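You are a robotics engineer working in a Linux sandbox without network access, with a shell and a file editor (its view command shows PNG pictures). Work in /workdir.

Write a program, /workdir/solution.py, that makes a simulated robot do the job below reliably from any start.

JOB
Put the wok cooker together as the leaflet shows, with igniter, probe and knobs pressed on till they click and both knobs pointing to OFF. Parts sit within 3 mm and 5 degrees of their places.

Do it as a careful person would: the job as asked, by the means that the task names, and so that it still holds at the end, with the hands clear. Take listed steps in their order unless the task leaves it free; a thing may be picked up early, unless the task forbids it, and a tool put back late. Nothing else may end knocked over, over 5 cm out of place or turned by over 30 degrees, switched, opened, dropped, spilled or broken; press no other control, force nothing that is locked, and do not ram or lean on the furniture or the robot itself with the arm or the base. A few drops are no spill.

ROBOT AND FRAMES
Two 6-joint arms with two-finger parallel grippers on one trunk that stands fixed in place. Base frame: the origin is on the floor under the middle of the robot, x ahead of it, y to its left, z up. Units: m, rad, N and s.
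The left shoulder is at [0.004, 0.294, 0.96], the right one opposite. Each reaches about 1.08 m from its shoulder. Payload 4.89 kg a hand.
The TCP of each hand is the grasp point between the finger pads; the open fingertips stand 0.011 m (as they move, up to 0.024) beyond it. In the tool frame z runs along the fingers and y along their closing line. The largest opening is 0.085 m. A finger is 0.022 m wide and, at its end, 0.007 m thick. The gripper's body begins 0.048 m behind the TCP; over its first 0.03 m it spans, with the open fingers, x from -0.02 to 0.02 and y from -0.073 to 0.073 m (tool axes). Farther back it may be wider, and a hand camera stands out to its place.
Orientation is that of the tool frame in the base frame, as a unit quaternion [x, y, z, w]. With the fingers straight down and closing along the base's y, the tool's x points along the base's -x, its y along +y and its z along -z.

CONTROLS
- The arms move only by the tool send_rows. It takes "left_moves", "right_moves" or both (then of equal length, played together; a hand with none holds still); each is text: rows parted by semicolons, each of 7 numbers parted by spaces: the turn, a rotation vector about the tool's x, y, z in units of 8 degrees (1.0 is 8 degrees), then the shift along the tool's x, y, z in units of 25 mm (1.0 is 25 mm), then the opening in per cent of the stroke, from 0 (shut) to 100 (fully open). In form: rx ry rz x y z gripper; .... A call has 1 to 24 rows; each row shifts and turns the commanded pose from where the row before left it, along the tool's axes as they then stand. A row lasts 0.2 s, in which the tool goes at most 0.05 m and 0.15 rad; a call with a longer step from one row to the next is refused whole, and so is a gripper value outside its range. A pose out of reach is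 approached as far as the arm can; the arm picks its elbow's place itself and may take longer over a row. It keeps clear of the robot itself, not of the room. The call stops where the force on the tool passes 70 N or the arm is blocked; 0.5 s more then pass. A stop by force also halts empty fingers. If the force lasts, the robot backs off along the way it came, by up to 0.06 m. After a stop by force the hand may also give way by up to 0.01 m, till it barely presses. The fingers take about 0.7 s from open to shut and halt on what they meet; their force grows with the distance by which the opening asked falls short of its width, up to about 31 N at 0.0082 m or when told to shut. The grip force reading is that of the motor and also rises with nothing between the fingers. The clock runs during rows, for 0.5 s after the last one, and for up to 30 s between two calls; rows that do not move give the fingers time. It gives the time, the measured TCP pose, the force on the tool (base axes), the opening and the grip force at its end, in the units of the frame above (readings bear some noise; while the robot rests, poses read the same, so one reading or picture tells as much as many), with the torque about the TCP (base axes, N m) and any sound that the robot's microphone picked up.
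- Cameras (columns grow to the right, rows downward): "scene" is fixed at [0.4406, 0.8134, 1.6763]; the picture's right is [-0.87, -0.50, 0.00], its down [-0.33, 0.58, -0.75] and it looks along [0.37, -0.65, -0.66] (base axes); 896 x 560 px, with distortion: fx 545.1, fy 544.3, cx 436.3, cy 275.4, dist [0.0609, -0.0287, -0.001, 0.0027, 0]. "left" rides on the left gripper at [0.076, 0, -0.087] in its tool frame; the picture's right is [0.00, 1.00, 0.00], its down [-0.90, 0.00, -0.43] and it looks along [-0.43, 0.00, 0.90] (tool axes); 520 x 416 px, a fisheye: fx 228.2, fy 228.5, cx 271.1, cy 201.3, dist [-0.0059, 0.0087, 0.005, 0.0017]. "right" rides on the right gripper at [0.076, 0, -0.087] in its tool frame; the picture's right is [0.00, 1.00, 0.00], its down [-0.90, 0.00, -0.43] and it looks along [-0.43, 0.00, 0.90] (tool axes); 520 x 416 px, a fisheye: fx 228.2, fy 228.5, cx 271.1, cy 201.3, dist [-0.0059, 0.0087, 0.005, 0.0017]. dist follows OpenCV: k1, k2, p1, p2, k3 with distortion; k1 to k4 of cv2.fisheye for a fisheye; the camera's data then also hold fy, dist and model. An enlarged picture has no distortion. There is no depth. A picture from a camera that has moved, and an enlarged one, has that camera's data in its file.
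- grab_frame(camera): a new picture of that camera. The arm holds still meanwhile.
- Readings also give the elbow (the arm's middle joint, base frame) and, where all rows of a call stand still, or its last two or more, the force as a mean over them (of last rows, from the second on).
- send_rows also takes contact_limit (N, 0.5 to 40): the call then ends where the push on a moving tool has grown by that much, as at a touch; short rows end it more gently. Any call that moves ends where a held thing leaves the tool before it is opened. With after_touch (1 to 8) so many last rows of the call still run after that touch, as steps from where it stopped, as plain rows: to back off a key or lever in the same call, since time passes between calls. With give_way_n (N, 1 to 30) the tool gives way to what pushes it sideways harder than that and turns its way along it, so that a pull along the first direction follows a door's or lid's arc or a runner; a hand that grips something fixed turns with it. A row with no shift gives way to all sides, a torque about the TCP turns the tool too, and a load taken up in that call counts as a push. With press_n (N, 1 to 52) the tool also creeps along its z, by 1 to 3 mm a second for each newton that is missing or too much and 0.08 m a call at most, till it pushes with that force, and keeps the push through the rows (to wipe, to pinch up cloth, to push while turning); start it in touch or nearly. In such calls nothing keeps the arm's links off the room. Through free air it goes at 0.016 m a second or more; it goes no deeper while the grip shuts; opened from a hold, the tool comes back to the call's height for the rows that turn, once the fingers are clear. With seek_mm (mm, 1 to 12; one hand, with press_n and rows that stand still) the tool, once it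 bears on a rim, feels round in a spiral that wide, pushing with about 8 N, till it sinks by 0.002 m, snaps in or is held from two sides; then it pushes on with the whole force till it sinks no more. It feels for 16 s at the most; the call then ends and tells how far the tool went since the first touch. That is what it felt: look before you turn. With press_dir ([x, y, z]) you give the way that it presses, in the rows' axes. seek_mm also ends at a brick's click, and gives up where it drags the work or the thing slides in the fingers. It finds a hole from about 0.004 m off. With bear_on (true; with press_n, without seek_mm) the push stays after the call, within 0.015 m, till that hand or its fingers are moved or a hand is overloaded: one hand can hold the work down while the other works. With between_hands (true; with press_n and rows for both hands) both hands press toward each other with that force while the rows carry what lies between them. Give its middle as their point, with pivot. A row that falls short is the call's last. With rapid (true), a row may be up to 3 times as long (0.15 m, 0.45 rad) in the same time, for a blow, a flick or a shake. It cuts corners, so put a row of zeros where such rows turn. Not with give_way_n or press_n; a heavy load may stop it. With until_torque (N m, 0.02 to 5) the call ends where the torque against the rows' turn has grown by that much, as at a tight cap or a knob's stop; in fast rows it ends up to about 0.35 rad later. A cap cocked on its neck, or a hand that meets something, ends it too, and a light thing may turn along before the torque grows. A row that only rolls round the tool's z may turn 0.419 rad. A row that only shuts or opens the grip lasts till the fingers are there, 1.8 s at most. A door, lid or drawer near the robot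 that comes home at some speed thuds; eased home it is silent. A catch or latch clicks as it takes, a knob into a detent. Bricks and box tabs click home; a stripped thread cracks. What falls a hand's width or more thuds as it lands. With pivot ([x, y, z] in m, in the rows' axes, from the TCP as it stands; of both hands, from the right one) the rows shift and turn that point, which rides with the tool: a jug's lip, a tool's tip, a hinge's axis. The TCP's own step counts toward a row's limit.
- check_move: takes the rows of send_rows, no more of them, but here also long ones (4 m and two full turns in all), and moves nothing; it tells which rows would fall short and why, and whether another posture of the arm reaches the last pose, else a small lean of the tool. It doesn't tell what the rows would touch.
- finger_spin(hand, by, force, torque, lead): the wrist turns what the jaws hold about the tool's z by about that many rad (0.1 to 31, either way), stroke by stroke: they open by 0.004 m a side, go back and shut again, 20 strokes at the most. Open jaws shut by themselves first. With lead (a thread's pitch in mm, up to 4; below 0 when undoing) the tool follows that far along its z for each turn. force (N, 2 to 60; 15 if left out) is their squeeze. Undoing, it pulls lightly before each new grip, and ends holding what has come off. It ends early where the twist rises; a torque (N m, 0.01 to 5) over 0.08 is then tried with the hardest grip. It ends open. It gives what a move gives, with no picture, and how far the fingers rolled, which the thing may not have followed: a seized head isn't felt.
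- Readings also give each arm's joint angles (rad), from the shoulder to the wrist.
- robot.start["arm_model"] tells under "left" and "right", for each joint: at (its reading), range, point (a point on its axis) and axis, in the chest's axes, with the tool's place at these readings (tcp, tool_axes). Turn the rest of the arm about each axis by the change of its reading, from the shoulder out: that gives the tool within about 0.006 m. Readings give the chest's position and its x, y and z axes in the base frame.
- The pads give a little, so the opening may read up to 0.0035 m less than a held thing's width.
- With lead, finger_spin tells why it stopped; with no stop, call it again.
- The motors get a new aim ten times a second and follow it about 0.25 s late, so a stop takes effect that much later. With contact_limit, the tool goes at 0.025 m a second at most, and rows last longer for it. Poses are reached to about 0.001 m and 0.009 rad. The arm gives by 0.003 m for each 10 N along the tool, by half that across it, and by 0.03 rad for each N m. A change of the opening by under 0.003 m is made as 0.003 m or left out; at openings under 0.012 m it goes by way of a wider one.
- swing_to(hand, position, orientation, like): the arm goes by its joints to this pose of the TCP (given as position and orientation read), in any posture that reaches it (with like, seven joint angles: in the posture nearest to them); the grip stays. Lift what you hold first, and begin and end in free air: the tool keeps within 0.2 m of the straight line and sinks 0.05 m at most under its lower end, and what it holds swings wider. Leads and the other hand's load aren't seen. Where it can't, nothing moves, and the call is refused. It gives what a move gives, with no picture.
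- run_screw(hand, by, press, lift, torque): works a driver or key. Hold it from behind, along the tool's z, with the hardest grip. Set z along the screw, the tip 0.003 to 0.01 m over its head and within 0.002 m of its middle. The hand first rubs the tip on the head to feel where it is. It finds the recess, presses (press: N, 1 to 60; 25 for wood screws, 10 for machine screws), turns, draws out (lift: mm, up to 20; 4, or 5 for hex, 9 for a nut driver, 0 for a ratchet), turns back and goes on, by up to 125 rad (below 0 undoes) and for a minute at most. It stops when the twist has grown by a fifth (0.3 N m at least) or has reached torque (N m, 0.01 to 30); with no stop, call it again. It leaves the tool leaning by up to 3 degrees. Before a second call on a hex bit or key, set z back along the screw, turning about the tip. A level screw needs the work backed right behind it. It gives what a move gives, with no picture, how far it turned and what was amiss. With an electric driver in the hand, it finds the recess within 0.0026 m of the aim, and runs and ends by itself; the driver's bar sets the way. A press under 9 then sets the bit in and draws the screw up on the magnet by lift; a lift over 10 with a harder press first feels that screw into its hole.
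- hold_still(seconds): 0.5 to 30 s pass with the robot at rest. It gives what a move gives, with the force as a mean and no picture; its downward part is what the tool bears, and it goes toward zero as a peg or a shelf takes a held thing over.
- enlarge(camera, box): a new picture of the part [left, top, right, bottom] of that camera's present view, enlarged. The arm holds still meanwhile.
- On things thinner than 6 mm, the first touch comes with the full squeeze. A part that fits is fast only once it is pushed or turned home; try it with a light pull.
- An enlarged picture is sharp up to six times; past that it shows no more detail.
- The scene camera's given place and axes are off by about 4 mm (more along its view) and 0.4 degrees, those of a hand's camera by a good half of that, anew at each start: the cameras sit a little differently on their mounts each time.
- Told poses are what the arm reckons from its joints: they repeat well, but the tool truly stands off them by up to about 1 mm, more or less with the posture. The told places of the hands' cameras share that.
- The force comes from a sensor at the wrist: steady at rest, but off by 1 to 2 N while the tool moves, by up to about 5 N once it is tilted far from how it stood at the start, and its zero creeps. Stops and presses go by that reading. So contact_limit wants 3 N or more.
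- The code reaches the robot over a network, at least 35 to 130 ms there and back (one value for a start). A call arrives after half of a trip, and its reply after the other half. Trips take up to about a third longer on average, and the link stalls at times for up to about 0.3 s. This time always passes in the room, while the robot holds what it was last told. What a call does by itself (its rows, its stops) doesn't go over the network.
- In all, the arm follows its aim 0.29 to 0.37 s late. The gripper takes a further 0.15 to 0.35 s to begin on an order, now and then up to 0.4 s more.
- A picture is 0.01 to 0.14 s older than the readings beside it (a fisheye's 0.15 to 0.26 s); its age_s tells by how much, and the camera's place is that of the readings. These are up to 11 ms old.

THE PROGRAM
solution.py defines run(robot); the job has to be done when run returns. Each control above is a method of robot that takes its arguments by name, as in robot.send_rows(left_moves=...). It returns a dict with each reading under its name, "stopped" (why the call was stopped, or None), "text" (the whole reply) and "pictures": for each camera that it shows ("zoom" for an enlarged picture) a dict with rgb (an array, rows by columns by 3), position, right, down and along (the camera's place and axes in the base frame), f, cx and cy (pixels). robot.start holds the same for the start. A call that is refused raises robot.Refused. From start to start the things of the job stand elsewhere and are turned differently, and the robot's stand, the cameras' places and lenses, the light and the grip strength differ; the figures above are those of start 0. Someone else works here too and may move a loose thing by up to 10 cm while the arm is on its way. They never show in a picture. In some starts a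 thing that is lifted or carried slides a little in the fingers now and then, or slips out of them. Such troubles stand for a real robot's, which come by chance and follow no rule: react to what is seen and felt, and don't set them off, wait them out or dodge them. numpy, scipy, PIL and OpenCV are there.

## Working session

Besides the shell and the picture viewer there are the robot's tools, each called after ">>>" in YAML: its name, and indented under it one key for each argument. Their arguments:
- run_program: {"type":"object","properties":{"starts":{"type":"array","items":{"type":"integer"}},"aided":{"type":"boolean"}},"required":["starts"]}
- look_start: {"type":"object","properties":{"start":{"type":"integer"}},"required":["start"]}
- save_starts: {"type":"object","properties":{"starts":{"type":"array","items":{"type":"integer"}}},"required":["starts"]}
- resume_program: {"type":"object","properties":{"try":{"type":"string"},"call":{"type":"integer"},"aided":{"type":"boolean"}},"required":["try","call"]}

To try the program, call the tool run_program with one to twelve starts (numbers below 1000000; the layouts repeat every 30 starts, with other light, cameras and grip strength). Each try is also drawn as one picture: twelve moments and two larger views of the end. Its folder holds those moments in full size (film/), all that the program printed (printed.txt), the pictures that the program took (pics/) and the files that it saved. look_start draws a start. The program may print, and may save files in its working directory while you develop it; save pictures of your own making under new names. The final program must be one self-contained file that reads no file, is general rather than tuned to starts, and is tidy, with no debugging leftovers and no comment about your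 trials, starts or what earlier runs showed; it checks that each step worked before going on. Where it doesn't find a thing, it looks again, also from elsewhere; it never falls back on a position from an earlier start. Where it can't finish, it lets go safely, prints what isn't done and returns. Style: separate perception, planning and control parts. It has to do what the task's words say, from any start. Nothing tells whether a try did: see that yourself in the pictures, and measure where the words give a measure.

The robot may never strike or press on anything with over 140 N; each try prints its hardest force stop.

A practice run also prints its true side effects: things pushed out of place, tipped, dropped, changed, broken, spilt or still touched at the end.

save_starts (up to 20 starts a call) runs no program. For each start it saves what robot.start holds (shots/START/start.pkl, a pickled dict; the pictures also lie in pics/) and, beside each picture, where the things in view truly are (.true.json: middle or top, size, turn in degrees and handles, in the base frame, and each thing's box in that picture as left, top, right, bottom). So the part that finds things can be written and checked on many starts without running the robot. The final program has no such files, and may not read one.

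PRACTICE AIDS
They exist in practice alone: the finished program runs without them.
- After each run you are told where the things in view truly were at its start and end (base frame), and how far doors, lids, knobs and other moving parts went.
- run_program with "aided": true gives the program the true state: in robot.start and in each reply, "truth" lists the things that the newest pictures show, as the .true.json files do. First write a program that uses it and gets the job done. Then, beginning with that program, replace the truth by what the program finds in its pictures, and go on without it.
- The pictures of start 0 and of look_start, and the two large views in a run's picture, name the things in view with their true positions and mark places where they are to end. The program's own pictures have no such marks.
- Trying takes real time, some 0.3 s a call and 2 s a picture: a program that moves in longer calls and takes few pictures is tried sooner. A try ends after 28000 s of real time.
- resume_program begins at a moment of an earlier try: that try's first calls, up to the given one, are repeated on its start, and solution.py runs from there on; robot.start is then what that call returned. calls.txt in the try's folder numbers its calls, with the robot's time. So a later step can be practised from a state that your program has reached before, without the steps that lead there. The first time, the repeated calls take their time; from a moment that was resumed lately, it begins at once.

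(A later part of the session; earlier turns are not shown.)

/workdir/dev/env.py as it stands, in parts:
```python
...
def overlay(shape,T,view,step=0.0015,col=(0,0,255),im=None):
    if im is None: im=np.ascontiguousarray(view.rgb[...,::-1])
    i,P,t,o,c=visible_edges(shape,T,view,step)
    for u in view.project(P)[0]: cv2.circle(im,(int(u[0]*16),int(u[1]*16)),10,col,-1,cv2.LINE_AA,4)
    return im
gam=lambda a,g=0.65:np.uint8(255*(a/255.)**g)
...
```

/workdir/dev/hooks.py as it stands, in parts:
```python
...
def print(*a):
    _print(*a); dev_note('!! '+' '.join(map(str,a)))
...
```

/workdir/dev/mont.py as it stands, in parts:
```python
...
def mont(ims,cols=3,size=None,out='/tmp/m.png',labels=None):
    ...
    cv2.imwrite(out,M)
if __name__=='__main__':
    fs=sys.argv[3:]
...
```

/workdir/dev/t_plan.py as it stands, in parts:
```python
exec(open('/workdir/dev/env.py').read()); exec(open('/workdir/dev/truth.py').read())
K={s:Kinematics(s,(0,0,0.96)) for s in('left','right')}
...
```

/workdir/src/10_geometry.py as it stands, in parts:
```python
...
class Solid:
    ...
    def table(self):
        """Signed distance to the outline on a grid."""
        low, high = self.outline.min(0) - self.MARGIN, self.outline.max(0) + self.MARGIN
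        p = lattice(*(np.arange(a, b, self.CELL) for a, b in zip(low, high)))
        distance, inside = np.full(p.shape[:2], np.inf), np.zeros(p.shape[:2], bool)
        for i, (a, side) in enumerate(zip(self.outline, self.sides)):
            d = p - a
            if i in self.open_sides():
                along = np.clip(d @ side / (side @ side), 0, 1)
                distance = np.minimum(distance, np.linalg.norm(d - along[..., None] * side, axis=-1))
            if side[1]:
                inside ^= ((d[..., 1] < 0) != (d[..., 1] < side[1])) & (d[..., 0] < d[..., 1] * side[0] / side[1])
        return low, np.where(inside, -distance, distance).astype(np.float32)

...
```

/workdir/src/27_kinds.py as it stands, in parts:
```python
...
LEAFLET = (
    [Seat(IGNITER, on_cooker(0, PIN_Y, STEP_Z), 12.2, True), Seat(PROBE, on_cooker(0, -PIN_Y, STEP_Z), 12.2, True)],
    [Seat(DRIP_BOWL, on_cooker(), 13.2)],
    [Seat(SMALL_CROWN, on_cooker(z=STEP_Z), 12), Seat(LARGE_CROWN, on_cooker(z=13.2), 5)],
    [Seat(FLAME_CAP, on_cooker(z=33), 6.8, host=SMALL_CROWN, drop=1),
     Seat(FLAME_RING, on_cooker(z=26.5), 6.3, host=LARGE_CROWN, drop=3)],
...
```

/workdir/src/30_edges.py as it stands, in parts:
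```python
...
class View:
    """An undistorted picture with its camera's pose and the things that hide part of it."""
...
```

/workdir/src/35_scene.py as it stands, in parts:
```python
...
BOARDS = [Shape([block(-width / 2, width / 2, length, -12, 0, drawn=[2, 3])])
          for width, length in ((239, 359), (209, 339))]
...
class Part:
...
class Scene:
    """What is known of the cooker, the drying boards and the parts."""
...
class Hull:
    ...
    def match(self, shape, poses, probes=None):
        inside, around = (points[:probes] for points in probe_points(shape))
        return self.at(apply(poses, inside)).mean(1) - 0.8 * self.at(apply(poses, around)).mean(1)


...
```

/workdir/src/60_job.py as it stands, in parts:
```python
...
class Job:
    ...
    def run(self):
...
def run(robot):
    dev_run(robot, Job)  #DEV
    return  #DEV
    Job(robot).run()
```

```bash
cd /workdir; cut -c1-230 runs/008_start2/log.txt | head -90
```

```text
[2]    l n8 {} miss 0.9 F[ 0.   0.4 -0.1] w85.3 stop=None {"left joints allow a turn about the tool's z of": [2.967, -2.967]}
[5]    r n8 {} miss 0.3 F[ 0.5 -0.1 -0.1] w85.3 stop=None {"right joints allow a turn about the tool's z of": [3.491, -2.443]}
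[8]    l n8 {} miss 1.0 F[-0.3  0.7  0.4] w85.3 stop=None {"left joints allow a turn about the tool's z of": [3.142, -2.793]}
[8] #3 cooker: c0.61 s0.59 n1064 at [0.7021 0.0338 0.9448] | ker body [12.9  1.2  0.2] t0
[12]    l n16 {} miss 1.4 F[-0.1  0.6  0.7] w85.3 stop=None {"left joints allow a turn about the tool's z of": [2.443, -3.491]}
[15]    r n11 {} miss 0.7 F[0.  0.  0.1] w85.3 stop=None {"right joints allow a turn about the tool's z of": [2.793, -3.142]}
[18]    r n8 {} miss 0.6 F[-0.2  0.7  0.5] w85.3 stop=None {"right joints allow a turn about the tool's z of": [3.142, -2.793]}
[21]    r n11 {} miss 0.6 F[ 1.  -0.4  1. ] w85.3 stop=None {"right joints allow a turn about the tool's z of": [2.967, -2.967]}
[23]    r n9 {} miss 0.5 F[ 1.1 -0.7  0.9] w85.3 stop=None {"right joints allow a turn about the tool's z of": [2.269, -3.84]}
[23] #9 right: knob 1.72 [ 0.528 -0.212  0.923] t2 | knob 1.68 [ 0.511 -0.136  0.923] t0 | finger 1.67 [ 0.613 -0.385  0.943] t0 | finger 1.59 [ 0.524 -0.388  0.944] t0 | cap 1.55 [ 0.532 -0.282  0.919] t0 | finger 1.52 [ 0.708 -0
[32]    r n13 {} miss 0.9 F[ 0.6 -0.1  0.1] w85.3 stop=None {"right joints allow a turn about the tool's z of": [3.491, -2.443]}
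[35]    l n10 {} miss 0.7 F[-0.6  0.8  0.6] w85.3 stop=None {"left joints allow a turn about the tool's z of": [3.142, -2.967]}
[38]    l n8 {} miss 0.9 F[0.3 0.6 0.2] w85.3 stop=None {"left joints allow a turn about the tool's z of": [2.618, -3.316]}
[40]    l n10 {} miss 0.7 F[0.1 0.8 0.4] w85.3 stop=None {"left joints allow a turn about the tool's z of": [2.793, -3.142]}
[43]    l n9 {} miss 0.8 F[-0.4  0.9  0.3] w85.3 stop=None {"left joints allow a turn about the tool's z of": [3.665, -2.269]}
[43] #15 left: crown 1.44 [0.563 0.225 0.922] t0 | igniter 1.25 [0.487 0.194 0.906] t90 | probe 1.17 [0.515 0.273 0.918] t90 | crown 1.19 [0.662 0.258 0.921] t0 | bowl 1.07 [0.717 0.467 0.918] t1
[50]    l n11 {} miss 0.8 F[0.6 0.7 0.8] w85.3 stop=None {"left joints allow a turn about the tool's z of": [2.793, -3.142]}
[52]    l n7 {} miss 0.6 F[ 0.2  0.6 -0.5] w85.3 stop=None {"left joints allow a turn about the tool's z of": [3.142, -2.793]}
[54]    l n7 {} miss 0.7 F[-0.2  0.5  0.2] w85.3 stop=None {"left joints allow a turn about the tool's z of": [3.491, -2.443]}
[54] #19 inspect: igniter 1.10 [0.489 0.202 0.907] t90
[58]    l n10 {} miss 0.4 F[0.  0.1 0.6] w85.3 stop=None {"left joints allow a turn about the tool's z of": [2.618, -3.316]}
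[60]    l n7 {} miss 0.5 F[-0.5  1.  -0.2] w85.3 stop=None {"left joints allow a turn about the tool's z of": [2.967, -2.967]}
[62]    l n7 {} miss 0.7 F[-0.9  1.   0.2] w85.3 stop=None {"left joints allow a turn about the tool's z of": [3.316, -2.618]}
[62] #23 inspect: probe 1.57 [0.515 0.274 0.918] t90
[62] == flame probe right cost 1.2 tilt 45/45 gap 7 grip 14
[66]    l n12 {} miss 1.4 F[ 0.  -0.3  0.3] w85.3 stop=None {"left joints allow a turn about the tool's z of": [2.443, -3.491]}
[72]    r n24 {} miss 1.1 F[ 0.8 -0.1  1.5] w85.3 stop=None {"right joints allow a turn about the tool's z of": [2.269, -3.665]}
[72]    r n1 {} miss 0.8 F[ 1.1 -0.1  1.5] w85.3 stop=None {"right joints allow a turn about the tool's z of": [2.269, -3.665]}
[72] #27 pick flame probe: c0.67 s0.57 n122 at [0.5148 0.2735 0.9183] moved [ 0.2 -0.   0.2] turned [-0.   0.1  0.4] | me probe [0.2 0.5 0.7] t90
[75]    r n3 {} miss 0.5 F[0.7 0.1 1.5] w27.6 stop=None {"right joints allow a turn about the tool's z of": [2.269, -3.665]}
[78]    r n12 {'contact_limit': 4.0} miss 0.5 F[0.7 0.2 1.9] w27.6 stop=None {"right joints allow a turn about the tool's z of": [2.269, -3.665]}
[80]    r n1 {} miss 0.3 F[ 0.2 -0.1  2.1] w13.9 stop=None {"right joints allow a turn about the tool's z of": [2.269, -3.665]}
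[80] grip 14.0 reads 13.9
[81]    r n4 {} miss 0.3 F[0.2 0.  0.9] w13.9 stop=None {"right joints allow a turn about the tool's z of": [2.269, -3.665]}
[86]    r n22 {} miss 1.1 F[-0.7  1.4 -0.4] w13.9 stop=None {"right joints allow a turn about the tool's z of": [1.92, -4.014]}
[86] #33 held flame probe: c0.43 s0.40 n73 at [0.7309 0.0053 1.0231] moved [-0.1  0.2 -0.1] turned [ 0.4 -0.3 -0. ] | me probe [ 0.1  0.7 -0.1] t1
[86] #34 assembly: c0.68 s0.67 n484 at [0.7024 0.035  0.9458] moved [0.3 1.2 1. ] turned [ 0.1 -0.   0.3] | ker body [12.6  0.  -0.8] t0
[90]    r n17 {'contact_limit': 4.0} miss 9.9 F[-0.8  2.2 -2.5] w13.9 stop=stopped in row 13 (right hand): the force on the tool changed by as much as was asked; the commanded pose now lies on the row's line, as far along as the t
[90] lowered: left 6.9 off [0.1 0.5]
[103]    r n5 {'press_n': 10, 'seek_mm': 4} miss 7.6 F[-1.6  1.5  0. ] w13.9 stop=stopped in row 5 (right hand): it sank and bears again, or is held from two sides; the commanded pose is now the measured one {"right joints allow a
[103] sought: off [ 0.1  0.2 -0.7]
[105]    r n5 {'press_n': 32} miss 3.0 F[-5.6  0.9 31.1] w13.9 stop=None {"right joints allow a turn about the tool's z of": [1.92, -4.014]}
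[105] pressed: off [ 0.  -0.2 -1.2]
[107]    r n1 {} miss 0.4 F[-0.8  1.7 -0.5] w19.5 stop=None {"right joints allow a turn about the tool's z of": [1.92, -4.014]}
[109]    r n5 {} miss 14.5 F[-1.2  1.9 -1.1] w19.5 stop=None {"right joints allow a turn about the tool's z of": [1.92, -4.014]}
[109] !! the right arm stopped on its way: the arm fell short
[109] == flame probe right cost 0.0 tilt 2/0 gap 7 grip 18
[114]    r n21 {} miss 0.6 F[ 0.2 -0.5 -0.6] w85.3 stop=None {"right joints allow a turn about the tool's z of": [3.84, -2.094]}
[114] #41 pick flame probe: c0.58 s0.50 n123 at [0.7314 0.0068 0.9927] moved [0.6 0.2 0.5] turned [-0.8 -0.6 -3.9] | me probe [-0.4 -0.8  1.3] t1
[116]    r n3 {} miss 0.7 F[-0.3 -0.4  0.2] w28.5 stop=None {"right joints allow a turn about the tool's z of": [3.84, -2.094]}
[118]    r n11 {'contact_limit': 4.0} miss 0.6 F[ 0.  -0.2  0.1] w28.5 stop=None {"right joints allow a turn about the tool's z of": [3.84, -2.094]}
[120]    r n1 {} miss 1.1 F[-0.3  0.5  0.5] w13.6 stop=None {"right joints allow a turn about the tool's z of": [3.84, -2.094]}
[120] grip 14.0 reads 13.6
[122]    r n4 {} miss 0.7 F[ 0.8  0.4 -0.5] w13.6 stop=None {"right joints allow a turn about the tool's z of": [3.84, -2.094], 'heard': 'pop'}
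[123]    r n5 {} miss 0.6 F[ 0.3  0.2 -0.1] w13.6 stop=None {"right joints allow a turn about the tool's z of": [3.665, -2.269]}
[123] #47 held flame probe: c0.68 s0.55 n66 at [0.7303 0.0053 1.0237] moved [0.1 0.2 0. ] turned [-0.8  0.7  0. ] | me probe [-0.3 -0.3  1.3] t1
[123] #48 assembly: c0.53 s0.62 n510 at [0.7027 0.0353 0.9453] moved [0.5 1.5 0.5] turned [0.  0.  0.3] | ker body [12.3 -0.3 -0.3] t0
[127]    r n17 {'contact_limit': 4.0} miss 11.4 F[0.2 0.8 1. ] w13.6 stop=stopped in row 13 (right hand): the force on the tool changed by as much as was asked; the commanded pose now lies on the row's line, as far along as the to
[127] lowered: left 8.4 off [0.2 0.2]
[136]    r n5 {'press_n': 10, 'seek_mm': 4} miss 6.1 F[-0.2  0.4 -0.1] w13.6 stop=stopped in row 5 (right hand): it sank and bears again, or is held from two sides; the commanded pose is now the measured one {"right joints allow a
[136] sought: off [ 0.1 -0.8  2.4]
[138]    r n5 {'press_n': 32} miss 6.6 F[-3.7  0.6 27.4] w13.6 stop=None {"right joints allow a turn about the tool's z of": [3.665, -2.269], 'heard': 'snap'}
[138] pressed: off [ 0.1 -0.2 -4.2]
[140]    r n1 {} miss 0.1 F[-0.1  0.   0.1] w19.5 stop=None {"right joints allow a turn about the tool's z of": [3.665, -2.269]}
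[142]    r n5 {} miss 15.0 F[ 0.2  0.  -0.1] w19.5 stop=None {"right joints allow a turn about the tool's z of": [3.665, -2.269]}
[142] !! the right arm stopped on its way: the arm fell short
[142] == flame probe left cost 1.1 tilt 1/0 gap 7 grip 19
[146]    r n18 {} miss 1.5 F[ 0.4  0.1 -0.1] w19.5 stop=None {"right joints allow a turn about the tool's z of": [3.491, -2.443]}
[150]    l n18 {} miss 0.9 F[0.1 1.  0.6] w85.3 stop=None {"left joints allow a turn about the tool's z of": [2.269, -3.665]}
[150] #56 pick flame probe: c0.52 s0.45 n104 at [0.7321 0.0051 0.9887] moved [ 0.7 -1.8  0.8] turned [-0.2  0.1  0.5] | me probe [-1.1  1.9  4.3] t0
[153]    l n3 {} miss 0.7 F[0.  0.3 1. ] w27.9 stop=None {"left joints allow a turn about the tool's z of": [2.269, -3.665]}
[156]    l n11 {'contact_limit': 4.0} miss 0.9 F[0.1 0.  0.8] w27.9 stop=None {"left joints allow a turn about the tool's z of": [2.269, -3.665]}
[157]    l n1 {} miss 0.5 F[-0.6 -0.4  0.9] w13.6 stop=None {"left joints allow a turn about the tool's z of": [2.269, -3.665]}
[157] grip 14.0 reads 13.6
[159]    l n4 {} miss 0.5 F[-0.3  0.8  0. ] w13.6 stop=None {"left joints allow a turn about the tool's z of": [2.269, -3.665], 'heard': 'pop'}
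[160]    l n3 {} miss 1.0 F[0.4 0.6 0.7] w13.6 stop=None {"left joints allow a turn about the tool's z of": [2.269, -3.665]}
[160] #62 held flame probe: c0.57 s0.47 n64 at [0.7308 0.006  1.0258] moved [ 0.1 -0.2  2.4] turned [-0.4 -0.2  0. ] | me probe [-0.8  1.   2.2] t0
[160] #63 assembly: c0.44 s0.53 n543 at [0.7024 0.0352 0.9454] moved [0.2 1.4 0.5] turned [-0. -0.  0.] | ker body [12.6 -0.2 -0.4] t0
[164]    l n18 {'contact_limit': 4.0} miss 13.1 F[-0.3 -0.4  0.6] w13.6 stop=stopped in row 12 (left hand): the force on the tool changed by as much as was asked; the commanded pose now lies on the row's line, as far along as the 
[164] lowered: left 10.1 off [ 0.1 -0.5]
[166]    l n5 {'press_n': 10, 'seek_mm': 4} miss 7.3 F[-0.5  0.4  1.5] w13.6 stop=stopped in row 5 (left hand): it sank and bears again, or is held from two sides; the commanded pose is now the measured one {"left joints allow a t
[166] sought: off [ 0.9 -1.4  2.9]
[168]    l n5 {'press_n': 32} miss 4.3 F[-1.8  1.5 30.1] w13.6 stop=None {"left joints allow a turn about the tool's z of": [2.269, -3.665], 'heard': 'snap'}
[168] pressed: off [ 0.5 -1.5 -1.4]
[171]    l n1 {} miss 0.3 F[-0.7  0.7  0.8] w20.1 stop=None {"left joints allow a turn about the tool's z of": [2.269, -3.665]}
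[173]    l n5 {} miss 16.5 F[ 0.2  0.5 -0.2] w20.1 stop=None {"left joints allow a turn about the tool's z of": [2.269, -3.665]}
[173] !! the left arm stopped on its way: the arm fell short
[173] == flame probe right cost 0.0 tilt 0/0 gap 7 grip 18
[177]    l n18 {} miss 3.3 F[-0.1  0.5  0.6] w20.1 stop=None {"left joints allow a turn about the tool's z of": [2.443, -3.491]}
[182]    r n18 {} miss 1.0 F[0.2 0.3 0.1] w84.9 stop=None {"right joints allow a turn about the tool's z of": [3.665, -2.269]}
```

```bash
cd /workdir; cat > dev/lg.py <<'E'
import sys,re
"""lg.py run_start [from to] : compact log"""
f=open(f'/workdir/runs/{sys.argv[1].replace("_","_start")}/log.txt').read().splitlines()
a,b=(float(sys.argv[2]),float(sys.argv[3])) if len(sys.argv)>3 else (0,1e9)
pat=sys.argv[4] if len(sys.argv)>4 else ''
for l in f:
    m=re.match(r'\[(\d+)\]',l)
    if m and not a<=int(m.group(1))<=b: continue
    l=re.sub(r'"(left|right) joints allow[^\]]*\],? ?','',l); l=l.replace(' {}','').replace(' stop=None','')
    l=re.sub(r'stopped in row (\d+) \(\w+ hand\): ',r'r\1 ',l); l=l.replace("the force on the tool changed by as much as was asked; the commanded pose now lies on the row's line, as far along as the tool came",'touch').replace('; the commanded pose is now the measured one','').replace("{'contact_limit': 4.0}",'cl')
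    l=re.sub(r'\[ +','[',re.sub(r'  +',' ',l))
    if re.match(r'\[\d+\] [lr] n\d+ (cl )?miss [01]\.\d F\S+ ?\S* ?\S* ?\S* w[\d.]+ ?$',l): continue
    if re.search(pat,l): print(l[:210])
E
python3 - <<'E'
import pickle
L=pickle.load(open('/workdir/runs/008_start2/log.pkl','rb'))
import re
for l in L:
    if l[0]=='reply' and 86<l[1]<110:
        print(l[1],' / '.join(x for x in l[2].splitlines() if not re.match(r'\s*(left|chest|right.(elbow|joint))',x))[:900]); print()
E
```

```text
86.2 clock: 86.2 / right_position: [0.7398, -0.0102, 1.0344] / right_orientation: [0.464, 0.8, 0.19, -0.33] / right_force: [-0.7, 1.4, -0.4] / right_ft_torque: [-0.18, -0.02, 0.01] / right_opening: 0.0139 / right_grip_force: 24.9

89.8 clock: 89.8 / right_position: [0.7401, -0.0088, 1.0112] / right_orientation: [0.466, 0.8, 0.185, -0.33] / right_force: [-0.8, 2.2, -2.5] / right_ft_torque: [-0.27, -0.02, 0.07] / right_opening: 0.0139 / right_grip_force: 24.9 / stopped in row 13 (right hand): the force on the tool changed by as much as was asked; the commanded pose now lies on the row's line, as far along as the tool got

103.2 clock: 103.2 / right_position: [0.7401, -0.0091, 1.0036] / right_orientation: [0.462, 0.795, 0.191, -0.343] / right_force: [-1.6, 1.5, 0.0] / right_mean force: [-0.59, 1.02, 6.29] / right_ft_torque: [-0.16, -0.1, -0.03] / right_opening: 0.0139 / right_grip_force: 24.4 / the right tool went since the first touch: [0.0, 0.0003, -0.006] / heard: snap / stopped in row 5 (right hand): it sank and bears again, or is held from two sides; the commanded pose is now the measured one

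104.9 clock: 104.9 / right_position: [0.74, -0.0095, 1.0031] / right_orientation: [0.458, 0.794, 0.2, -0.345] / right_force: [-5.6, 0.9, 31.1] / right_mean force: [-4.6, 0.83, 23.24] / right_ft_torque: [0.28, 0.15, 0.05] / right_opening: 0.0139 / right_grip_force: 25.0

107.2 clock: 107.2 / right_position: [0.74, -0.0095, 1.0033] / right_orientation: [0.458, 0.794, 0.201, -0.344] / right_force: [-0.8, 1.7, -0.5] / right_mean force: [-0.79, 1.77, -0.66] / right_ft_torque: [-0.15, 0.01, 0.02] / right_opening: 0.0195 / right_grip_force: 0.1

108.9 clock: 108.9 / right_position: [0.761, -0.0429, 1.0263] / right_orientation: [0.462, 0.795, 0.191, -0.344] / right_force: [-1.2, 1.9, -1.1] / right_ft_torque: [-0.16, 0.0, -0.01] / right_opening: 0.0195 / right_grip_force: 0.1
```

```bash
cd /workdir; python3 dev/lg.py 008_29 0 1000 '==|lowered|sought|pressed|heard|!!|grip |inspect|left:|right:' | cut -c1-150 | head -100
```

```text
[23] #9 right: knob 1.69 [0.618 -0.189 0.923] t0 | finger 1.59 [0.578 -0.288 0.943] t0 | knob 1.56 [0.528 -0.042 0.923] t0 | finger 1.53 [0.503 -0.219
[42] #15 left: probe 1.34 [0.535 0.566 0.918] t90 | crown 1.13 [0.66 0.364 0.92 ] t0 | crown 1.15 [0.512 0.368 0.921] t0 | bowl 1.11 [0.706 0.542 0.91
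[55] #19 inspect: probe 1.29 [0.535 0.566 0.919] t90
[55] == flame probe left cost 1.5 tilt 45/45 gap 7 grip 14
[75] #28 inspect: probe 1.37 [0.539 0.569 0.918] t90
[75] !! the fingers met something beside the flame probe
[75] == flame probe left cost 2.2 tilt 25/65 gap 7 grip 11
[86] grip 14.0 reads 13.6
[98] lowered: left 11.7 off [0.1 0.6]
[104] sought: off [-1.3 -1.1 5.4]
[106] pressed: off [-1.6 -2.1 0.2]
[112] !! no way was found to bring a part to its place
[112] !! no way was found to bring a part to its place
[112] !! no way was found to bring a part to its place
[112] !! no way was found to bring a part to its place
[112] !! no way was found to bring a part to its place
[112] == drip bowl left cost 0.5 tilt 0/0 gap 7 grip 1
[123] grip 3.5 reads 2.0
[134] lowered: left 1.9 off [-0.6 0.2]
[139] == brass crown left cost 0.0 tilt 0/0 gap 7 grip 1
[149] grip 38.0 reads 37.6
[157] lowered: left 9.8 off [0.3 -0.4]
[175] sought: off [0.5 -0.3 -0.3]
[181] == grey crown left cost 0.1 tilt 0/0 gap 7 grip 1
[190] grip 19.2 reads 20.0
[198] lowered: left 0.2 off [0.7 -0.3]
[204] == flame ring left cost 0.1 tilt 0/0 gap 7 grip 0
[213] grip 21.8 reads 22.4
[222] lowered: left 0.8 off [-0. -0.]
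[227] == flame cap left cost 0.5 tilt 12/12 gap 7 grip 2
[237] grip 39.0 reads 38.8
[248] lowered: left 3.0 off [-0.1 0. ]
[250] !! the left arm stopped on its way: the arm fell short
[250] == flame cap left cost 0.5 tilt 12/12 gap 7 grip 5
[259] grip 39.0 reads 38.8
[268] lowered: left 3.2 off [0.6 -0.4]
[271] !! the left arm stopped on its way: the arm fell short
[271] == flame cap left cost 0.6 tilt 12/12 gap 7 grip 2
[280] l n1 miss 6.9 F[0.1 -1.3 16.5] w36.4 {'heard': 'snap'}
[280] grip 39.0 reads 36.4
[281] !! the left arm stopped on its way: r4 the held thing left the tool
[284] == flame cap left cost 0.5 tilt 12/12 gap 7 grip 5
[295] #148 inspect: 
[295] !! the flame cap is not where it was seen
[295] !! no way was found to bring a part to its place
[295] !! no way was found to bring a part to its place
[295] == support finger right cost 0.0 tilt 0/0 gap 7 grip 12
[310] grip 12.0 reads 12.0
[319] lowered: left 3.4 off [0.7 0. ]
[324] == support finger left cost 0.0 tilt 0/0 gap 7 grip 12
[340] grip 12.0 reads 12.0
[348] lowered: left 9.5 off [-0.3 -0. ]
[366] sought: off [0.1 -1.9 2.9]
[372] == support finger left cost 0.1 tilt 13/13 gap 7 grip 15
[382] grip 12.0 reads 12.0
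[391] lowered: left 4.7 off [-0.4 -0.3]
[396] == support finger >> right cost 2.1 tilt 0/0 gap 7 grip 12
[411] grip 12.0 reads 12.0
[420] lowered: left 0.2 off [-0. -0.6]
[425] == support finger left cost 0.1 tilt 0/0 gap 7 grip 13
[441] grip 12.0 reads 12.0
[452] lowered: left 8.4 off [-0.2 -0.1]
[454] sought: off [-1. 0.1 1.8]
[459] == knob left cost 0.4 tilt 0/0 gap 7 grip 0
[470] grip 13.7 reads 14.0
[479] lowered: left 12.3 off [0.1 0.6]
[485] sought: off [0.1 1.7 2. ]
[487] l n5 {'press_n': 32} miss 2.1 F[-1.5 -1.7 29.9] w14.0 {'heard': 'snap'}
[487] pressed: off [0.1 1.4 -0.1]
[491] !! the left arm stopped on its way: the arm fell short
[491] == knob left cost 0.4 tilt 1/0 gap 7 grip 0
[499] grip 13.7 reads 14.0
[501] l n4 miss 0.6 F[-0.2 -0.5 -0.3] w14.0 {'heard': 'pop'}
[506] lowered: left 11.8 off [0.8 0.4]
[525] sought: off [2. 0.9 0.6]
[526] l n5 {'press_n': 32} miss 1.1 F[-8.6 -0.9 30.9] w14.0 {'heard': 'snap'}
[526] pressed: off [1.6 0.9 -0.4]
[530] !! the left arm stopped on its way: the arm fell short
[530] == knob left cost 0.4 tilt 1/0 gap 7 grip 0
[538] grip 13.7 reads 14.0
[540] l n4 miss 0.5 F[0. -0.5 -0.3] w14.0 {'heard': 'pop'}
[544] lowered: left 14.8 off [-0.3 -0.1]
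[550] sought: off [-0.6 1. 3. ]
[551] l n5 {'press_n': 32} miss 1.6 F[-6.5 1.9 31.9] w14.0 {'heard': 'snap'}
[551] pressed: off [-1.2 1.1 1.5]
[555] !! the left arm stopped on its way: the arm fell short
[555] == knob left cost 0.4 tilt 1/0 gap 7 grip 0
[564] grip 13.7 reads 14.0
[565] l n4 miss 1.2 F[0. -0.8 -0.4] w14.0 {'heard': 'pop'}
[570] lowered: left 13.1 off [0.2 0.4]
[577] sought: off [-0. 1.7 1.9]
[579] l n5 {'press_n': 32} miss 1.8 F[-2.3 -1.5 31.3] w14.0 {'heard': 'snap'}
[579] pressed: off [-0. 1.4 0.1]
[583] !! the left arm stopped on its way: the arm fell short
[583] == knob left cost 0.4 tilt 1/0 gap 7 grip 0
[591] grip 13.7 reads 14.0
[593] l n4 miss 0.4 F[0.1 -0.6 -0.1] w14.0 {'heard': 'pop'}
[598] lowered: left 12.1 off [-0.2 0.5]
[614] sought: off [0.4 0.8 1.3]
[616] l n5 {'press_n': 32} miss 1.6 F[-5.4 1.4 31. ] w14.0 {'heard': 'snap'}
```

```bash
cd /workdir; python3 dev/lg.py 008_29 238 251 | cut -c1-170;  python3 dev/lg.py 008_29 56 112 | cut -c1-170; python3 dev/lg.py 008_1 0 1000 'igniter|probe|lowered|sought|pressed|heard|!!' | cut -c1-150 | head -32
```

```text
[242] #112 held flame cap: c0.49 s0.49 n88 at [0.7309 0.1352 1.0263] moved [0.6 -0.7 -0.8] turned [-9.4 -7.8 -0. ] | lame cap [0.1 -1.2 0.7] t0
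[242] #113 assembly: c0.58 s0.50 n801 at [0.7012 0.1361 0.9464] moved [-1.6 1.8 1.6] turned [0.1 0.1 0.1] | ker body [13.8 -1.1 -1.4] t0
[244] #115 held flame cap: c0.55 s0.55 n88 at [0.7289 0.1366 1.0284] moved [0.2 -0.2 -1.1] turned [-1.9 -1.6 -0. ] | lame cap [0.1 -0.6 1.6] t12
[244] #116 assembly: c0.51 s0.45 n905 at [0.7017 0.1359 0.9462] moved [-1.1 1.6 1.3] turned [-0.1 -0.3 0.1] | ker body [13.3 -0.9 -1.2] t0
[248] l n15 cl miss 6.0 F[-0.2 -0.8 0.4] w38.8 stop=r14 the force on the tool changed by as much as was asked; the commanded pose now lies on the row's line, as far along
[248] lowered: left 3.0 off [-0.1 0. ]
[250] l n5 miss 25.5 F[-0.6 -0.1 -0.1] w45.6 {'left hand out of reach, approached as far as the arm can': 'row 2 (row 2: joint 3 at its end (1 is at the shoulder); short 
[250] !! the left arm stopped on its way: the arm fell short
[250] == flame cap left cost 0.5 tilt 12/12 gap 7 grip 5
[59] #21 pick flame probe: c0.67 s0.57 n122 at [0.5358 0.5678 0.9188] moved [0.9 1.8 0.2] turned [0.1 0.1 -0.2] | me probe [-0.8 -1.8 0.2] t90
[64] l n12 cl miss 11.4 F[-0.7 -0.4 0.2] w28.0 stop=r8 the force on the tool changed by as much as was asked; the commanded pose now lies on the row's line, as far along 
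[75] #28 inspect: probe 1.37 [0.539 0.569 0.918] t90
[75] !! the fingers met something beside the flame probe
[75] == flame probe left cost 2.2 tilt 25/65 gap 7 grip 11
[80] #30 pick flame probe: c0.29 s0.33 n100 at [0.537 0.5695 0.9176] moved [-2.5 0.1 0. ] turned [-0. -0. -0.] | me probe [1. -0.5 1.4] t90
[86] grip 14.0 reads 13.6
[93] #36 held flame probe: c0.72 s0.58 n56 at [0.7322 0.1041 1.0226] moved [-0.5 -1.8 0.6] turned [5.9 -2.2 -0.1] | me probe [-1.2 -0.1 0.4] t0
[93] #37 assembly: c0.69 s0.70 n495 at [0.7047 0.1363 0.9457] moved [1.9 2. 0.9] turned [0.1 -0.1 -0.1] | ker body [10.3 -1.3 -0.7] t0
[95] #39 held flame probe: c0.69 s0.56 n56 at [0.734 0.106 1.0231] moved [-0.3 -1.1 -0.1] turned [-0.6 0.5 -0. ] | me probe [-1. 2. 0.9] t6
[95] #40 assembly: c0.64 s0.67 n536 at [0.7045 0.1358 0.9458] moved [1.7 1.6 1. ] turned [0.1 -0.1 -0.1] | ker body [10.5 -0.8 -0.8] t0
[98] l n17 cl miss 14.7 F[0.8 -2.4 1.9] w13.6 stop=r10 the force on the tool changed by as much as was asked; the commanded pose now lies on the row's line, as far along 
[98] lowered: left 11.7 off [0.1 0.6]
[104] l n5 {'press_n': 10, 'seek_mm': 4} miss 6.7 F[0.6 -2.7 2.2] w14.0 stop=r5 it sank and bears again, or is held from two sides {'the left tool went since the first to
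[104] sought: off [-1.3 -1.1 5.4]
[106] l n5 {'press_n': 32} miss 5.3 F[-1.1 -3.5 26.4] w14.0
[106] pressed: off [-1.6 -2.1 0.2]
[110] l n5 miss 10.5 F[0.8 -2.2 0.8] w19.6
[112] #47 after flame probe: c0.38 s0.32 n98 at [0.7324 0.1066 0.9931] moved [-0.4 -0.6 0.5] turned [-0.6 0. -0. ] | me probe [-1.4 0.4 2.9] t1
[112] !! no way was found to bring a part to its place
[112] !! no way was found to bring a part to its place
[112] !! no way was found to bring a part to its place
[112] !! no way was found to bring a part to its place
[112] !! no way was found to bring a part to its place
[112] == drip bowl left cost 0.5 tilt 0/0 gap 7 grip 1
[44] #15 left: crown 1.33 [0.504 0.289 0.917] t26 | crown 1.17 [0.671 0.341 0.922] t0 | probe 1.10 [0.542 0.386 0.918] t90 | bowl 1.09 [0.669 0.544 0.
[55] #19 inspect: probe 1.12 [0.543 0.386 0.919] t90
[65] == flame probe left cost 1.1 tilt 45/45 gap 7 grip 15
[73] #26 pick flame probe: c0.50 s0.47 n118 at [0.5414 0.3857 0.9183] moved [-1.2 -0.4 -0.3] turned [0.1 -0.1 -0. ] | me probe [0.6 0.3 0.7] t90
[86] #32 held flame probe: c0.63 s0.61 n54 at [0.7315 0.1061 1.0257] moved [0.1 0.1 0.3] turned [-0.7 1.6 0. ] | me probe [0.5 -0.1 -0.7] t0
[90] lowered: left 6.2 off [0.4 0.1]
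[102] sought: off [0.5 -0.2 -0.6]
[104] pressed: off [0.1 -0.3 -0.9]
[108] !! the left arm stopped on its way: the arm fell short
[108] == flame probe left cost 0.1 tilt 2/0 gap 7 grip 18
[112] #40 pick flame probe: c0.67 s0.57 n122 at [0.732 0.1046 0.9934] moved [0.7 -1.8 0.5] turned [-0.3 0.6 1.8] | me probe [-1. 1.4 1.6] t1
[122] #46 held flame probe: c0.55 s0.48 n69 at [0.7313 0.1056 1.0252] moved [-0.6 1.2 0.3] turned [-0.6 0.4 -0. ] | me probe [-0.3 1.4 0.8] t1
[125] lowered: left 10.3 off [-0.4 0.8]
[131] sought: off [-1.2 0.8 3.4]
[133] l n5 {'press_n': 32} miss 8.2 F[-2.6 1.9 24.5] w13.7 {'heard': 'snap'}
[133] pressed: off [-0.7 0.4 -4.8]
[137] !! the left arm stopped on its way: the arm fell short
[137] == flame probe left cost 2.1 tilt 1/0 gap 7 grip 18
[139] #54 pick flame probe: c0.53 s0.44 n104 at [0.7329 0.1029 0.9885] moved [2. -2.7 1. ] turned [-0. -0.1 -0.1] | me probe [-1.9 3.1 4.5] t1
[147] l n4 miss 0.5 F[0.1 -0.9 -0.2] w13.7 {'heard': 'pop'}
[148] #60 held flame probe: c0.53 s0.44 n67 at [0.7317 0.1069 1.0275] moved [-1.1 2. 2.4] turned [1.2 0.6 0. ] | me probe [-1.7 2.1 1.5] t1
[152] lowered: left 4.9 off [-0. -0.1]
[154] l n5 {'press_n': 32} miss 6.8 F[-3.6 0.6 27.9] w13.7 {'heard': 'snap'}
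[154] pressed: off [-0.2 -0.4 -1.9]
[158] !! the left arm stopped on its way: the arm fell short
[158] == flame probe left cost 0.0 tilt 0/0 gap 7 grip 18
[160] #67 pick flame probe: c0.65 s0.55 n122 at [0.7322 0.1044 0.9913] moved [0.8 -0.4 0.8] turned [-0.1 -0. -0. ] | me probe [-1.2 1.6 1.7] t0
[168] l n4 miss 1.1 F[0.1 -0.3 -0.5] w13.7 {'heard': 'pop'}
[169] #73 held flame probe: c0.60 s0.50 n67 at [0.7319 0.1062 1.025 ] moved [-0.6 1.2 0.2] turned [-0.2 0.4 -0. ] | me probe [-0.9 1.8 1. ] t0
[173] lowered: left 7.5 off [-0.1 0.4]
[180] sought: off [-0.9 0.2 3. ]
[181] l n5 {'press_n': 32} miss 8.1 F[-1.8 1.3 25.4] w13.7 {'heard': 'snap'}
```

```bash
cd /workdir; cat > dev/show.py <<'E'
"""show.py run_start idx idx ... : montage of logged fits"""
exec(open('/workdir/dev/env.py').read())
def load(run): return pickle.load(open(f'/workdir/runs/{run.replace("_","_start")}/log.pkl','rb'))
def unpack(p):
    rgb=cv2.imdecode(np.frombuffer(p['jpg'],np.uint8),1)[...,::-1].copy()
    return View(dict(rgb=rgb,f=p['f'],cx=p['cx'],cy=p['cy']),p['camera'],p['hand'],p['distance'])
def unscene(d):
    sc=Scene(d['cooker']); sc.counter=d['counter']; sc.boards={BOARDS[i]:T for i,T in d['boards']}; seats=[s for st in LEAFLET for s in st]
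    sc.parts=[Part(globals()[k],T,None if s is None else seats[s]) for k,T,s in d['parts']]; return sc
if __name__=='__main__':
    ims=[]; size=380; cols=4
    for a in sys.argv[1:]:
        if '_' in a: L=load(a); continue
        if a[0]=='s': size=int(a[1:]); continue
        if a[0]=='c': cols=int(a[1:]); continue
        raw=a.endswith('r'); a=a.rstrip('r'); i,_,sel=a.partition(':'); l=L[int(i)]
        vs=l[5] if l[0]=='fit' else l[2]
        if sel: vs=[vs[int(k)] for k in sel]
        for p in vs:
            v=unpack(p); im=gam(v.rgb[...,::-1]).copy()
            if raw: pass
            elif l[0]=='fit': overlay(globals()[l[2]],l[3],v,.002,im=im)
            else:
                for q in unscene(l[3]).parts: overlay(q.kind.shape,q.pose,v,.003,im=im)
            cv2.putText(im,a+' '+l[1],(5,22),0,.7,(0,255,255),2); ims.append(im)
    mont(ims,min(cols,len(ims)),size)
E
cat dev/mont.py; python3 dev/lg.py 008_5 0 200 'igniter|probe|!!' | cut -c1-170 | head -14
```

```text
import cv2,numpy as np,sys
def mont(ims,cols=3,size=None,out='/tmp/m.png',labels=None):
    ims=[cv2.imread(i) if isinstance(i,str) else i for i in ims]
    if size: ims=[cv2.resize(i,None,fx=size/max(i.shape[:2]),fy=size/max(i.shape[:2]),interpolation=cv2.INTER_AREA) for i in ims]
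    h=max(i.shape[0] for i in ims); w=max(i.shape[1] for i in ims)
    rows=(len(ims)+cols-1)//cols
    M=np.zeros((rows*h,cols*w,3),np.uint8)
    for k,i in enumerate(ims):
        y,x=k//cols*h,k%cols*w
        M[y:y+i.shape[0],x:x+i.shape[1]]=i
        if labels: cv2.putText(M,str(labels[k]),(x+3,y+16),0,0.55,(0,0,255),2)
    cv2.imwrite(out,M)
if __name__=='__main__':
    fs=sys.argv[3:]
    mont(fs,int(sys.argv[1]),int(sys.argv[2]) or None,labels=[f.split('/')[-1][:-4] for f in fs])
[45] #15 left: probe 1.52 [0.522 0.375 0.908] t90 | crown 1.40 [0.603 0.269 0.922] t0 | crown 1.18 [0.717 0.259 0.921] t0 | bowl 1.14 [0.691 0.447 0.919] t0
[56] #19 inspect: probe 1.70 [0.522 0.374 0.906] t90
[56] == flame probe left cost 1.4 tilt 45/45 gap 7 grip 15
[60] #21 pick flame probe: c0.74 s0.63 n118 at [0.5204 0.3724 0.9057] moved [-1.9 -1.9 -0.5] turned [0.1 0. -0.2] | me probe [2.6 0.6 1.3] t90
[73] #27 held flame probe: c0.59 s0.57 n62 at [0.7604 0.0018 1.0233] moved [0.5 0. 0. ] turned [-0.7 1.7 -0.1] | me probe [-1.4 -0.8 -0.3] t1
[95] !! the left arm stopped on its way: the arm fell short
[95] == flame probe right cost 0.0 tilt 3/0 gap 7 grip 18
[104] #36 pick flame probe: c0.50 s0.45 n122 at [0.7595 0.0024 0.9937] moved [0.4 0.2 0.6] turned [-0. 0.4 2. ] | me probe [-0.5 -0.4 0.3] t2
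[114] #42 held flame probe: c0.67 s0.56 n67 at [0.7596 0.003 1.0244] moved [-0. 0.2 0.2] turned [-1.8 0.7 0. ] | me probe [-0.6 -0. -0.4] t2
[131] !! the right arm stopped on its way: the arm fell short
[131] == flame probe right cost 0.3 tilt 0/0 gap 7 grip 18
[133] #50 pick flame probe: c0.47 s0.41 n108 at [0.7606 0.0035 0.9895] moved [0.5 0.9 0.6] turned [0.3 0.3 -0.3] | me probe [-1.6 -1.5 3.5] t0
[143] #56 held flame probe: c0.57 s0.47 n64 at [0.7597 0.003 1.0263] moved [-0.2 -0.2 1.9] turned [-0.9 0.3 -0. ] | me probe [-1.7 -1. 1.7] t0
[155] !! the right arm stopped on its way: the arm fell short
```

```bash
cd /workdir; python3 dev/show.py 008_29 112r 112 21 36 008_5 15:01 008_2 19:01 s400
```

```text
(no output)
```

View /tmp/m.png

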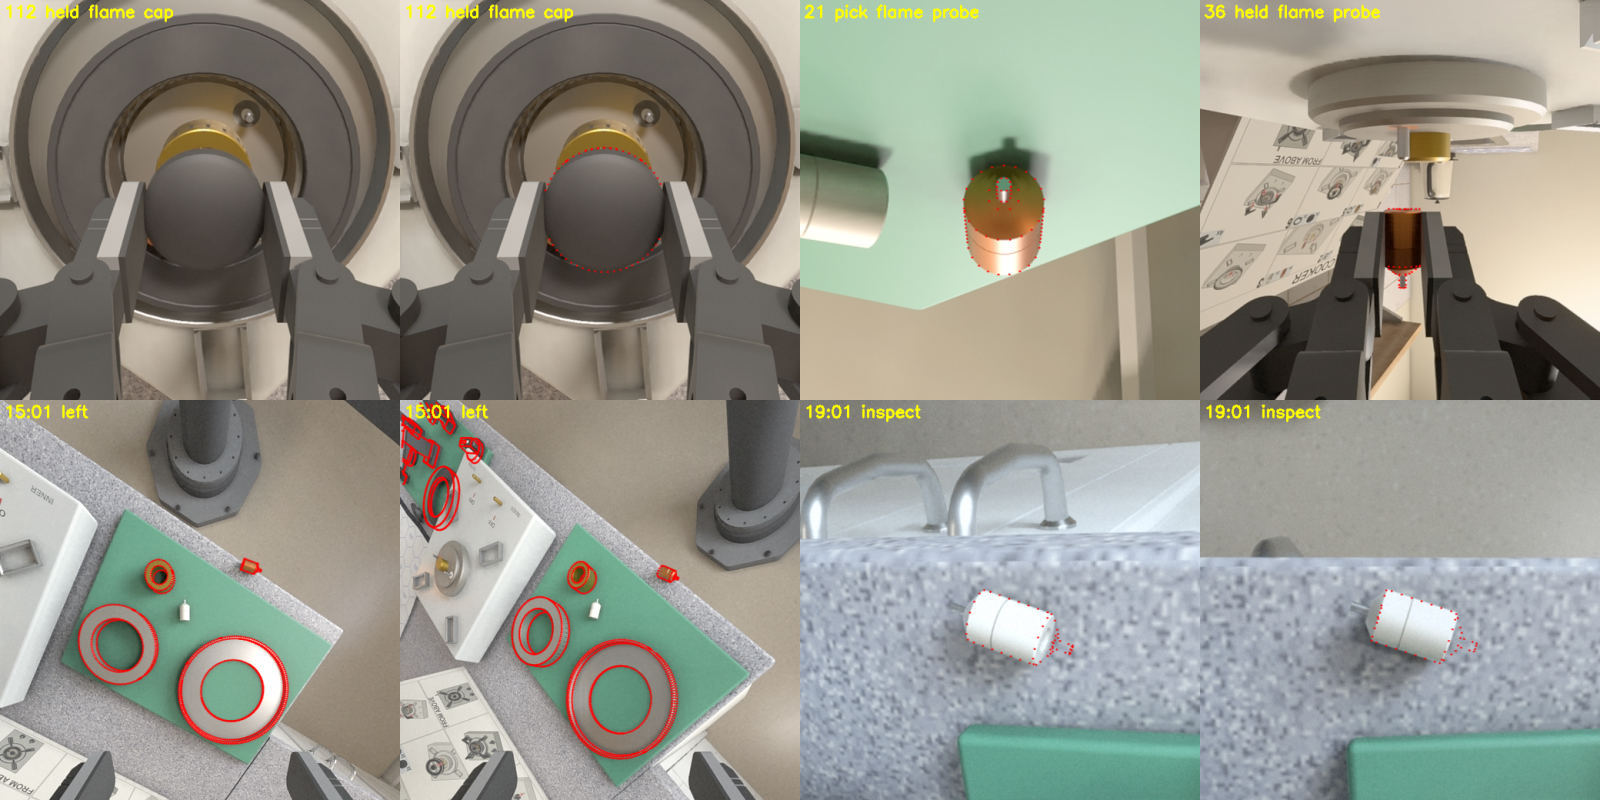

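```bash
cd /workdir; cat > dev/stats.py <<'E'
import sys,re,glob,collections,numpy as np
D=collections.defaultdict(list)
for run in sys.argv[1:]:
  for f in sorted(glob.glob(f'/workdir/runs/{run}*/log.txt')):
    for l in open(f):
        m=re.search(r'#(\d+) ([a-z ]+): c([\d.]+) s([\d.]+) n(\d+) at .* moved \[(.*?)\] turned \[(.*?)\]',l)
        if m: D[m.group(2)].append((float(m.group(3)),float(m.group(4)),np.linalg.norm(np.array(m.group(6).split(),float)),np.linalg.norm(np.array(m.group(7).split(),float)),f.split('/')[-2].replace('start','')+'#'+m.group(1)))
for k in sorted(D):
    a=np.array([d[:4] for d in D[k]]); w=lambda i:D[k][i][4][2:]
    print(f"{k:22s} n{len(a):3d} c {a[:,0].min():.2f}({w(a[:,0].argmin())}) {np.median(a[:,0]):.2f} s {a[:,1].min():.2f} {np.median(a[:,1]):.2f} mv {np.median(a[:,2]):.1f} {a[:,2].max():.1f}({w(a[:,2].argmax())}) tn {np.median(a[:,3]):.1f} {a[:,3].max():.1f}({w(a[:,3].argmax())})")
E
python3 dev/stats.py 008; for s in 2 1 5; do python3 dev/lg.py 008_$s 0 1000 '== |lowered|sought' | sed 's/^\[[0-9]*\] //; s/ cost.*//; s/lowered: left/L/; s/ off \[[^]]*\]$//;s/sought.*/S/' | tr '\n' ' ' | sed 's/== /|/g; s/support //g;s/flame //g' | cut -c1-900; echo; done
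```

```text
after brass crown      n  4 c 0.63(8_2#153) 0.72 s 0.61 0.68 mv 0.8 1.1(8_5#149) tn 0.5 0.7(8_5#149)
after drip bowl        n  4 c 0.48(8_2#139) 0.58 s 0.50 0.56 mv 1.5 3.1(8_29#61) tn 0.4 0.7(8_2#139)
after flame cap        n  2 c 0.41(8_1#154) 0.43 s 0.43 0.45 mv 2.2 3.1(8_2#197) tn 0.3 0.4(8_2#197)
after flame probe      n  1 c 0.38(8_29#47) 0.38 s 0.32 0.32 mv 0.9 0.9(8_29#47) tn 0.6 0.6(8_29#47)
after flame ring       n  4 c 0.29(8_1#140) 0.36 s 0.32 0.34 mv 1.2 1.5(8_5#177) tn 2.1 3.2(8_2#182)
after grey crown       n  4 c 0.64(8_29#90) 0.73 s 0.67 0.75 mv 0.8 1.5(8_2#167) tn 0.3 0.4(8_5#163)
after support finger   n 17 c 0.13(8_1#218) 0.34 s 0.12 0.33 mv 2.2 5.2(8_29#179) tn 0.5 3.6(8_5#238)
assembly               n 88 c 0.27(8_2#345) 0.48 s 0.34 0.51 mv 1.6 3.1(8_2#275) tn 0.2 0.6(8_2#259)
held brass crown       n  4 c 0.53(8_1#119) 0.62 s 0.53 0.58 mv 0.5 0.8(8_2#147) tn 0.2 0.3(8_1#119)
held drip bowl         n  4 c 0.49(8_2#133) 0.59 s 0.50 0.54 mv 1.5 4.0(8_1#87) tn 1.2 2.0(8_1#87)
held flame cap         n  6 c 0.49(8_29#112) 0.52 s 0.49 0.51 mv 1.0 2.5(8_29#127) tn 2.1 12.2(8_29#112)
held flame probe       n 20 c 0.43(8_2#33) 0.61 s 0.40 0.53 mv 1.4 3.6(8_5#114) tn 0.8 6.3(8_29#36)
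held flame ring        n  4 c 0.47(8_1#134) 0.57 s 0.41 0.48 mv 1.1 1.3(8_5#171) tn 0.6 0.8(8_29#98)
held grey crown        n  4 c 0.59(8_1#105) 0.64 s 0.64 0.68 mv 0.7 1.3(8_1#105) tn 0.7 0.7(8_2#161)
held knob              n 28 c 0.40(8_2#330) 0.66 s 0.42 0.56 mv 0.8 2.0(8_29#232) tn 2.5 4.5(8_5#247)
held support finger    n 19 c 0.30(8_1#211) 0.56 s 0.28 0.52 mv 1.3 7.3(8_2#235) tn 0.8 17.5(8_2#235)
pick brass crown       n  4 c 0.66(8_29#63) 0.70 s 0.62 0.66 mv 0.8 1.8(8_5#137) tn 0.8 1.4(8_1#113)
pick drip bowl         n  4 c 0.45(8_1#81) 0.61 s 0.47 0.55 mv 0.9 1.2(8_29#49) tn 0.4 1.1(8_2#127)
pick flame cap         n  6 c 0.16(8_29#144) 0.67 s 0.21 0.63 mv 2.2 3.9(8_29#144) tn 0.4 2.2(8_1#142)
pick flame probe       n 20 c 0.29(8_29#30) 0.54 s 0.33 0.47 mv 1.4 3.5(8_1#54) tn 0.4 4.0(8_2#41)
pick flame ring        n  4 c 0.62(8_2#170) 0.64 s 0.55 0.57 mv 1.4 1.7(8_1#128) tn 0.4 0.5(8_29#92)
pick grey crown        n  4 c 0.64(8_29#78) 0.71 s 0.62 0.74 mv 1.3 2.0(8_5#151) tn 0.3 0.7(8_29#78)
pick knob              n 28 c 0.40(8_1#225) 0.47 s 0.41 0.47 mv 0.9 1.6(8_5#241) tn 0.6 1.5(8_5#241)
pick support finger    n 17 c 0.47(8_1#157) 0.70 s 0.46 0.66 mv 0.9 1.7(8_29#166) tn 0.1 0.4(8_1#157)
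|probe right L 6.9 S |probe right L 8.4 S |probe left L 10.1 S |probe right L 10.0 S |probe right L 7.5 S |probe right L 6.0 |probe right L 9.2 S |drip bowl left L 1.1 |brass crown left L 0.2 |grey crown left L 1.4 |ring right L 1.9 |cap right L 6.0 S |finger right L 1.6 |finger right L 6.5 S |finger right L 5.2 |finger left L 8.4 S |knob right L 11.6 S |knob left L 12.6 S |knob left L 24.1 S |knob left L 1.2 |knob left L 23.9 S |knob left L 12.2 S |knob left L 24.4 S 

|probe left L 6.2 S |probe left L 10.3 S |probe left L 4.9 |probe left L 7.5 S |drip bowl left L 1.1 |grey crown left L -0.1 |brass crown left L 9.1 S |ring left L 0.3 |cap left L 1.1 |finger right L 7.7 S |finger left L 8.3 S |finger left L 7.5 S |finger left L 10.8 S |knob right L 10.3 S |knob left L 11.3 S |knob left L 11.4 S |knob left L 11.7 S |knob left L 11.3 S |knob left L 12.2 S |knob left L 11.0 S 

|probe left L 6.7 S |probe right L 9.3 S |probe right L 8.9 S |probe right L 10.2 S |probe right L 9.2 S |probe left L 10.1 S |probe right L 9.6 S |drip bowl left L 2.0 |brass crown left L -0.0 |grey crown left L 0.4 |ring left L 1.4 |finger right L 9.7 S |finger right L 1.9 |finger right L 10.1 S |finger right L 11.0 S |knob left L 11.5 S |knob left L 0.6 |knob left L 12.1 S |knob left L 11.7 S |knob left L 11.7 S |knob left L 1.1 |knob left L 0.8 
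```

```bash
cd /workdir; python3 dev/lg.py 008_2 0 1000 'finger' | sed -n '5,10p' | cut -c1-170;  python3 dev/lg.py 008_1 0 1000 '' | grep -A12 '#211' | cut -c1-200 | head -12; python3 dev/show.py 008_2 235 236 008_1 211 212 218 140 008_29 179 232 s400
```

```text
[450] #211 after support finger: c0.29 s0.31 n181 at [0.665 -0.0322 0.9943] moved [-0. -0.6 1.8] turned [-0.1 -0.2 -0.4] | t finger [-0. 0.2 -0.3] t0
[450] == support finger right cost 0.1 tilt 0/0 gap 7 grip 13
[455] #213 pick support finger: c0.76 s0.71 n144 at [0.6128 -0.3851 0.9438] moved [0.3 -0. 0.5] turned [-0. 0.1 0. ] | t finger [0.2 0.1 0.2] t0
[466] #219 held support finger: c0.56 s0.53 n84 at [0.7977 -0.033 1.0211] moved [-0.1 0.1 0.2] turned [-0.1 0.4 0.3] | t finger [0.3 0. -0.1] t1
[494] #226 after support finger: c0.34 s0.33 n137 at [0.7966 -0.031 0.9943] moved [-1.4 0.2 0.7] turned [0.6 0.3 0.4] | t finger [0.4 -0. -0.3] t0
[494] == support finger right cost 0.2 tilt 0/0 gap 7 grip 13
[466] #211 held support finger: c0.30 s0.28 n98 at [0.664 0.2019 1.0214] moved [-1.6 1.9 0.5] turned [3.3 2.8 -0.3] | t finger [1. -1.9 0.6] t1
[466] #212 assembly: c0.68 s0.68 n51 at [0.7027 0.1336 0.9455] moved [-0.4 -0.6 0.2] turned [-0. 0. -0.1] | ker body [12.3 1.4 -0.5] t0
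[470] l n19 cl miss 13.8 F[0.4 1.1 -1.3] w12.0 stop=r12 the force on the tool changed by as much as was asked; the commanded pose now lies on the row's line, as far along as the tool got {'stopped in 
[470] lowered: left 10.8 off [-0.4 0.4]
[487] l n5 {'press_n': 10, 'seek_mm': 4} miss 5.4 F[0.6 -0.3 5.1] w12.0 {'the left tool went since the first touch': [-0.0003, 0.0022, -0.0016]}
[487] sought: off [-0.7 2.5 8.7]
[491] l n5 miss 3.2 F[0.5 0.3 -0.4] w17.6
[493] #218 after support finger: c0.13 s0.12 n173 at [0.6645 0.2019 0.9951] moved [-0.3 1.5 3. ] turned [1.2 1.7 1.4] | t finger [-0.5 1.1 7.9] t13
[504] #223 inspect: knob 1.41 [0.505 -0.335 0.919] t30
[504] == knob right cost 0.4 tilt 0/0 gap 7 grip 0
[508] #225 pick knob: c0.40 s0.41 n303 at [0.5331 -0.1226 0.9227] moved [0.8 -0.1 0.4] turned [0. -0.3 0.6] | gas knob [-0.1 0.6 1.3] t0
[514] grip 13.7 reads 14.0
```

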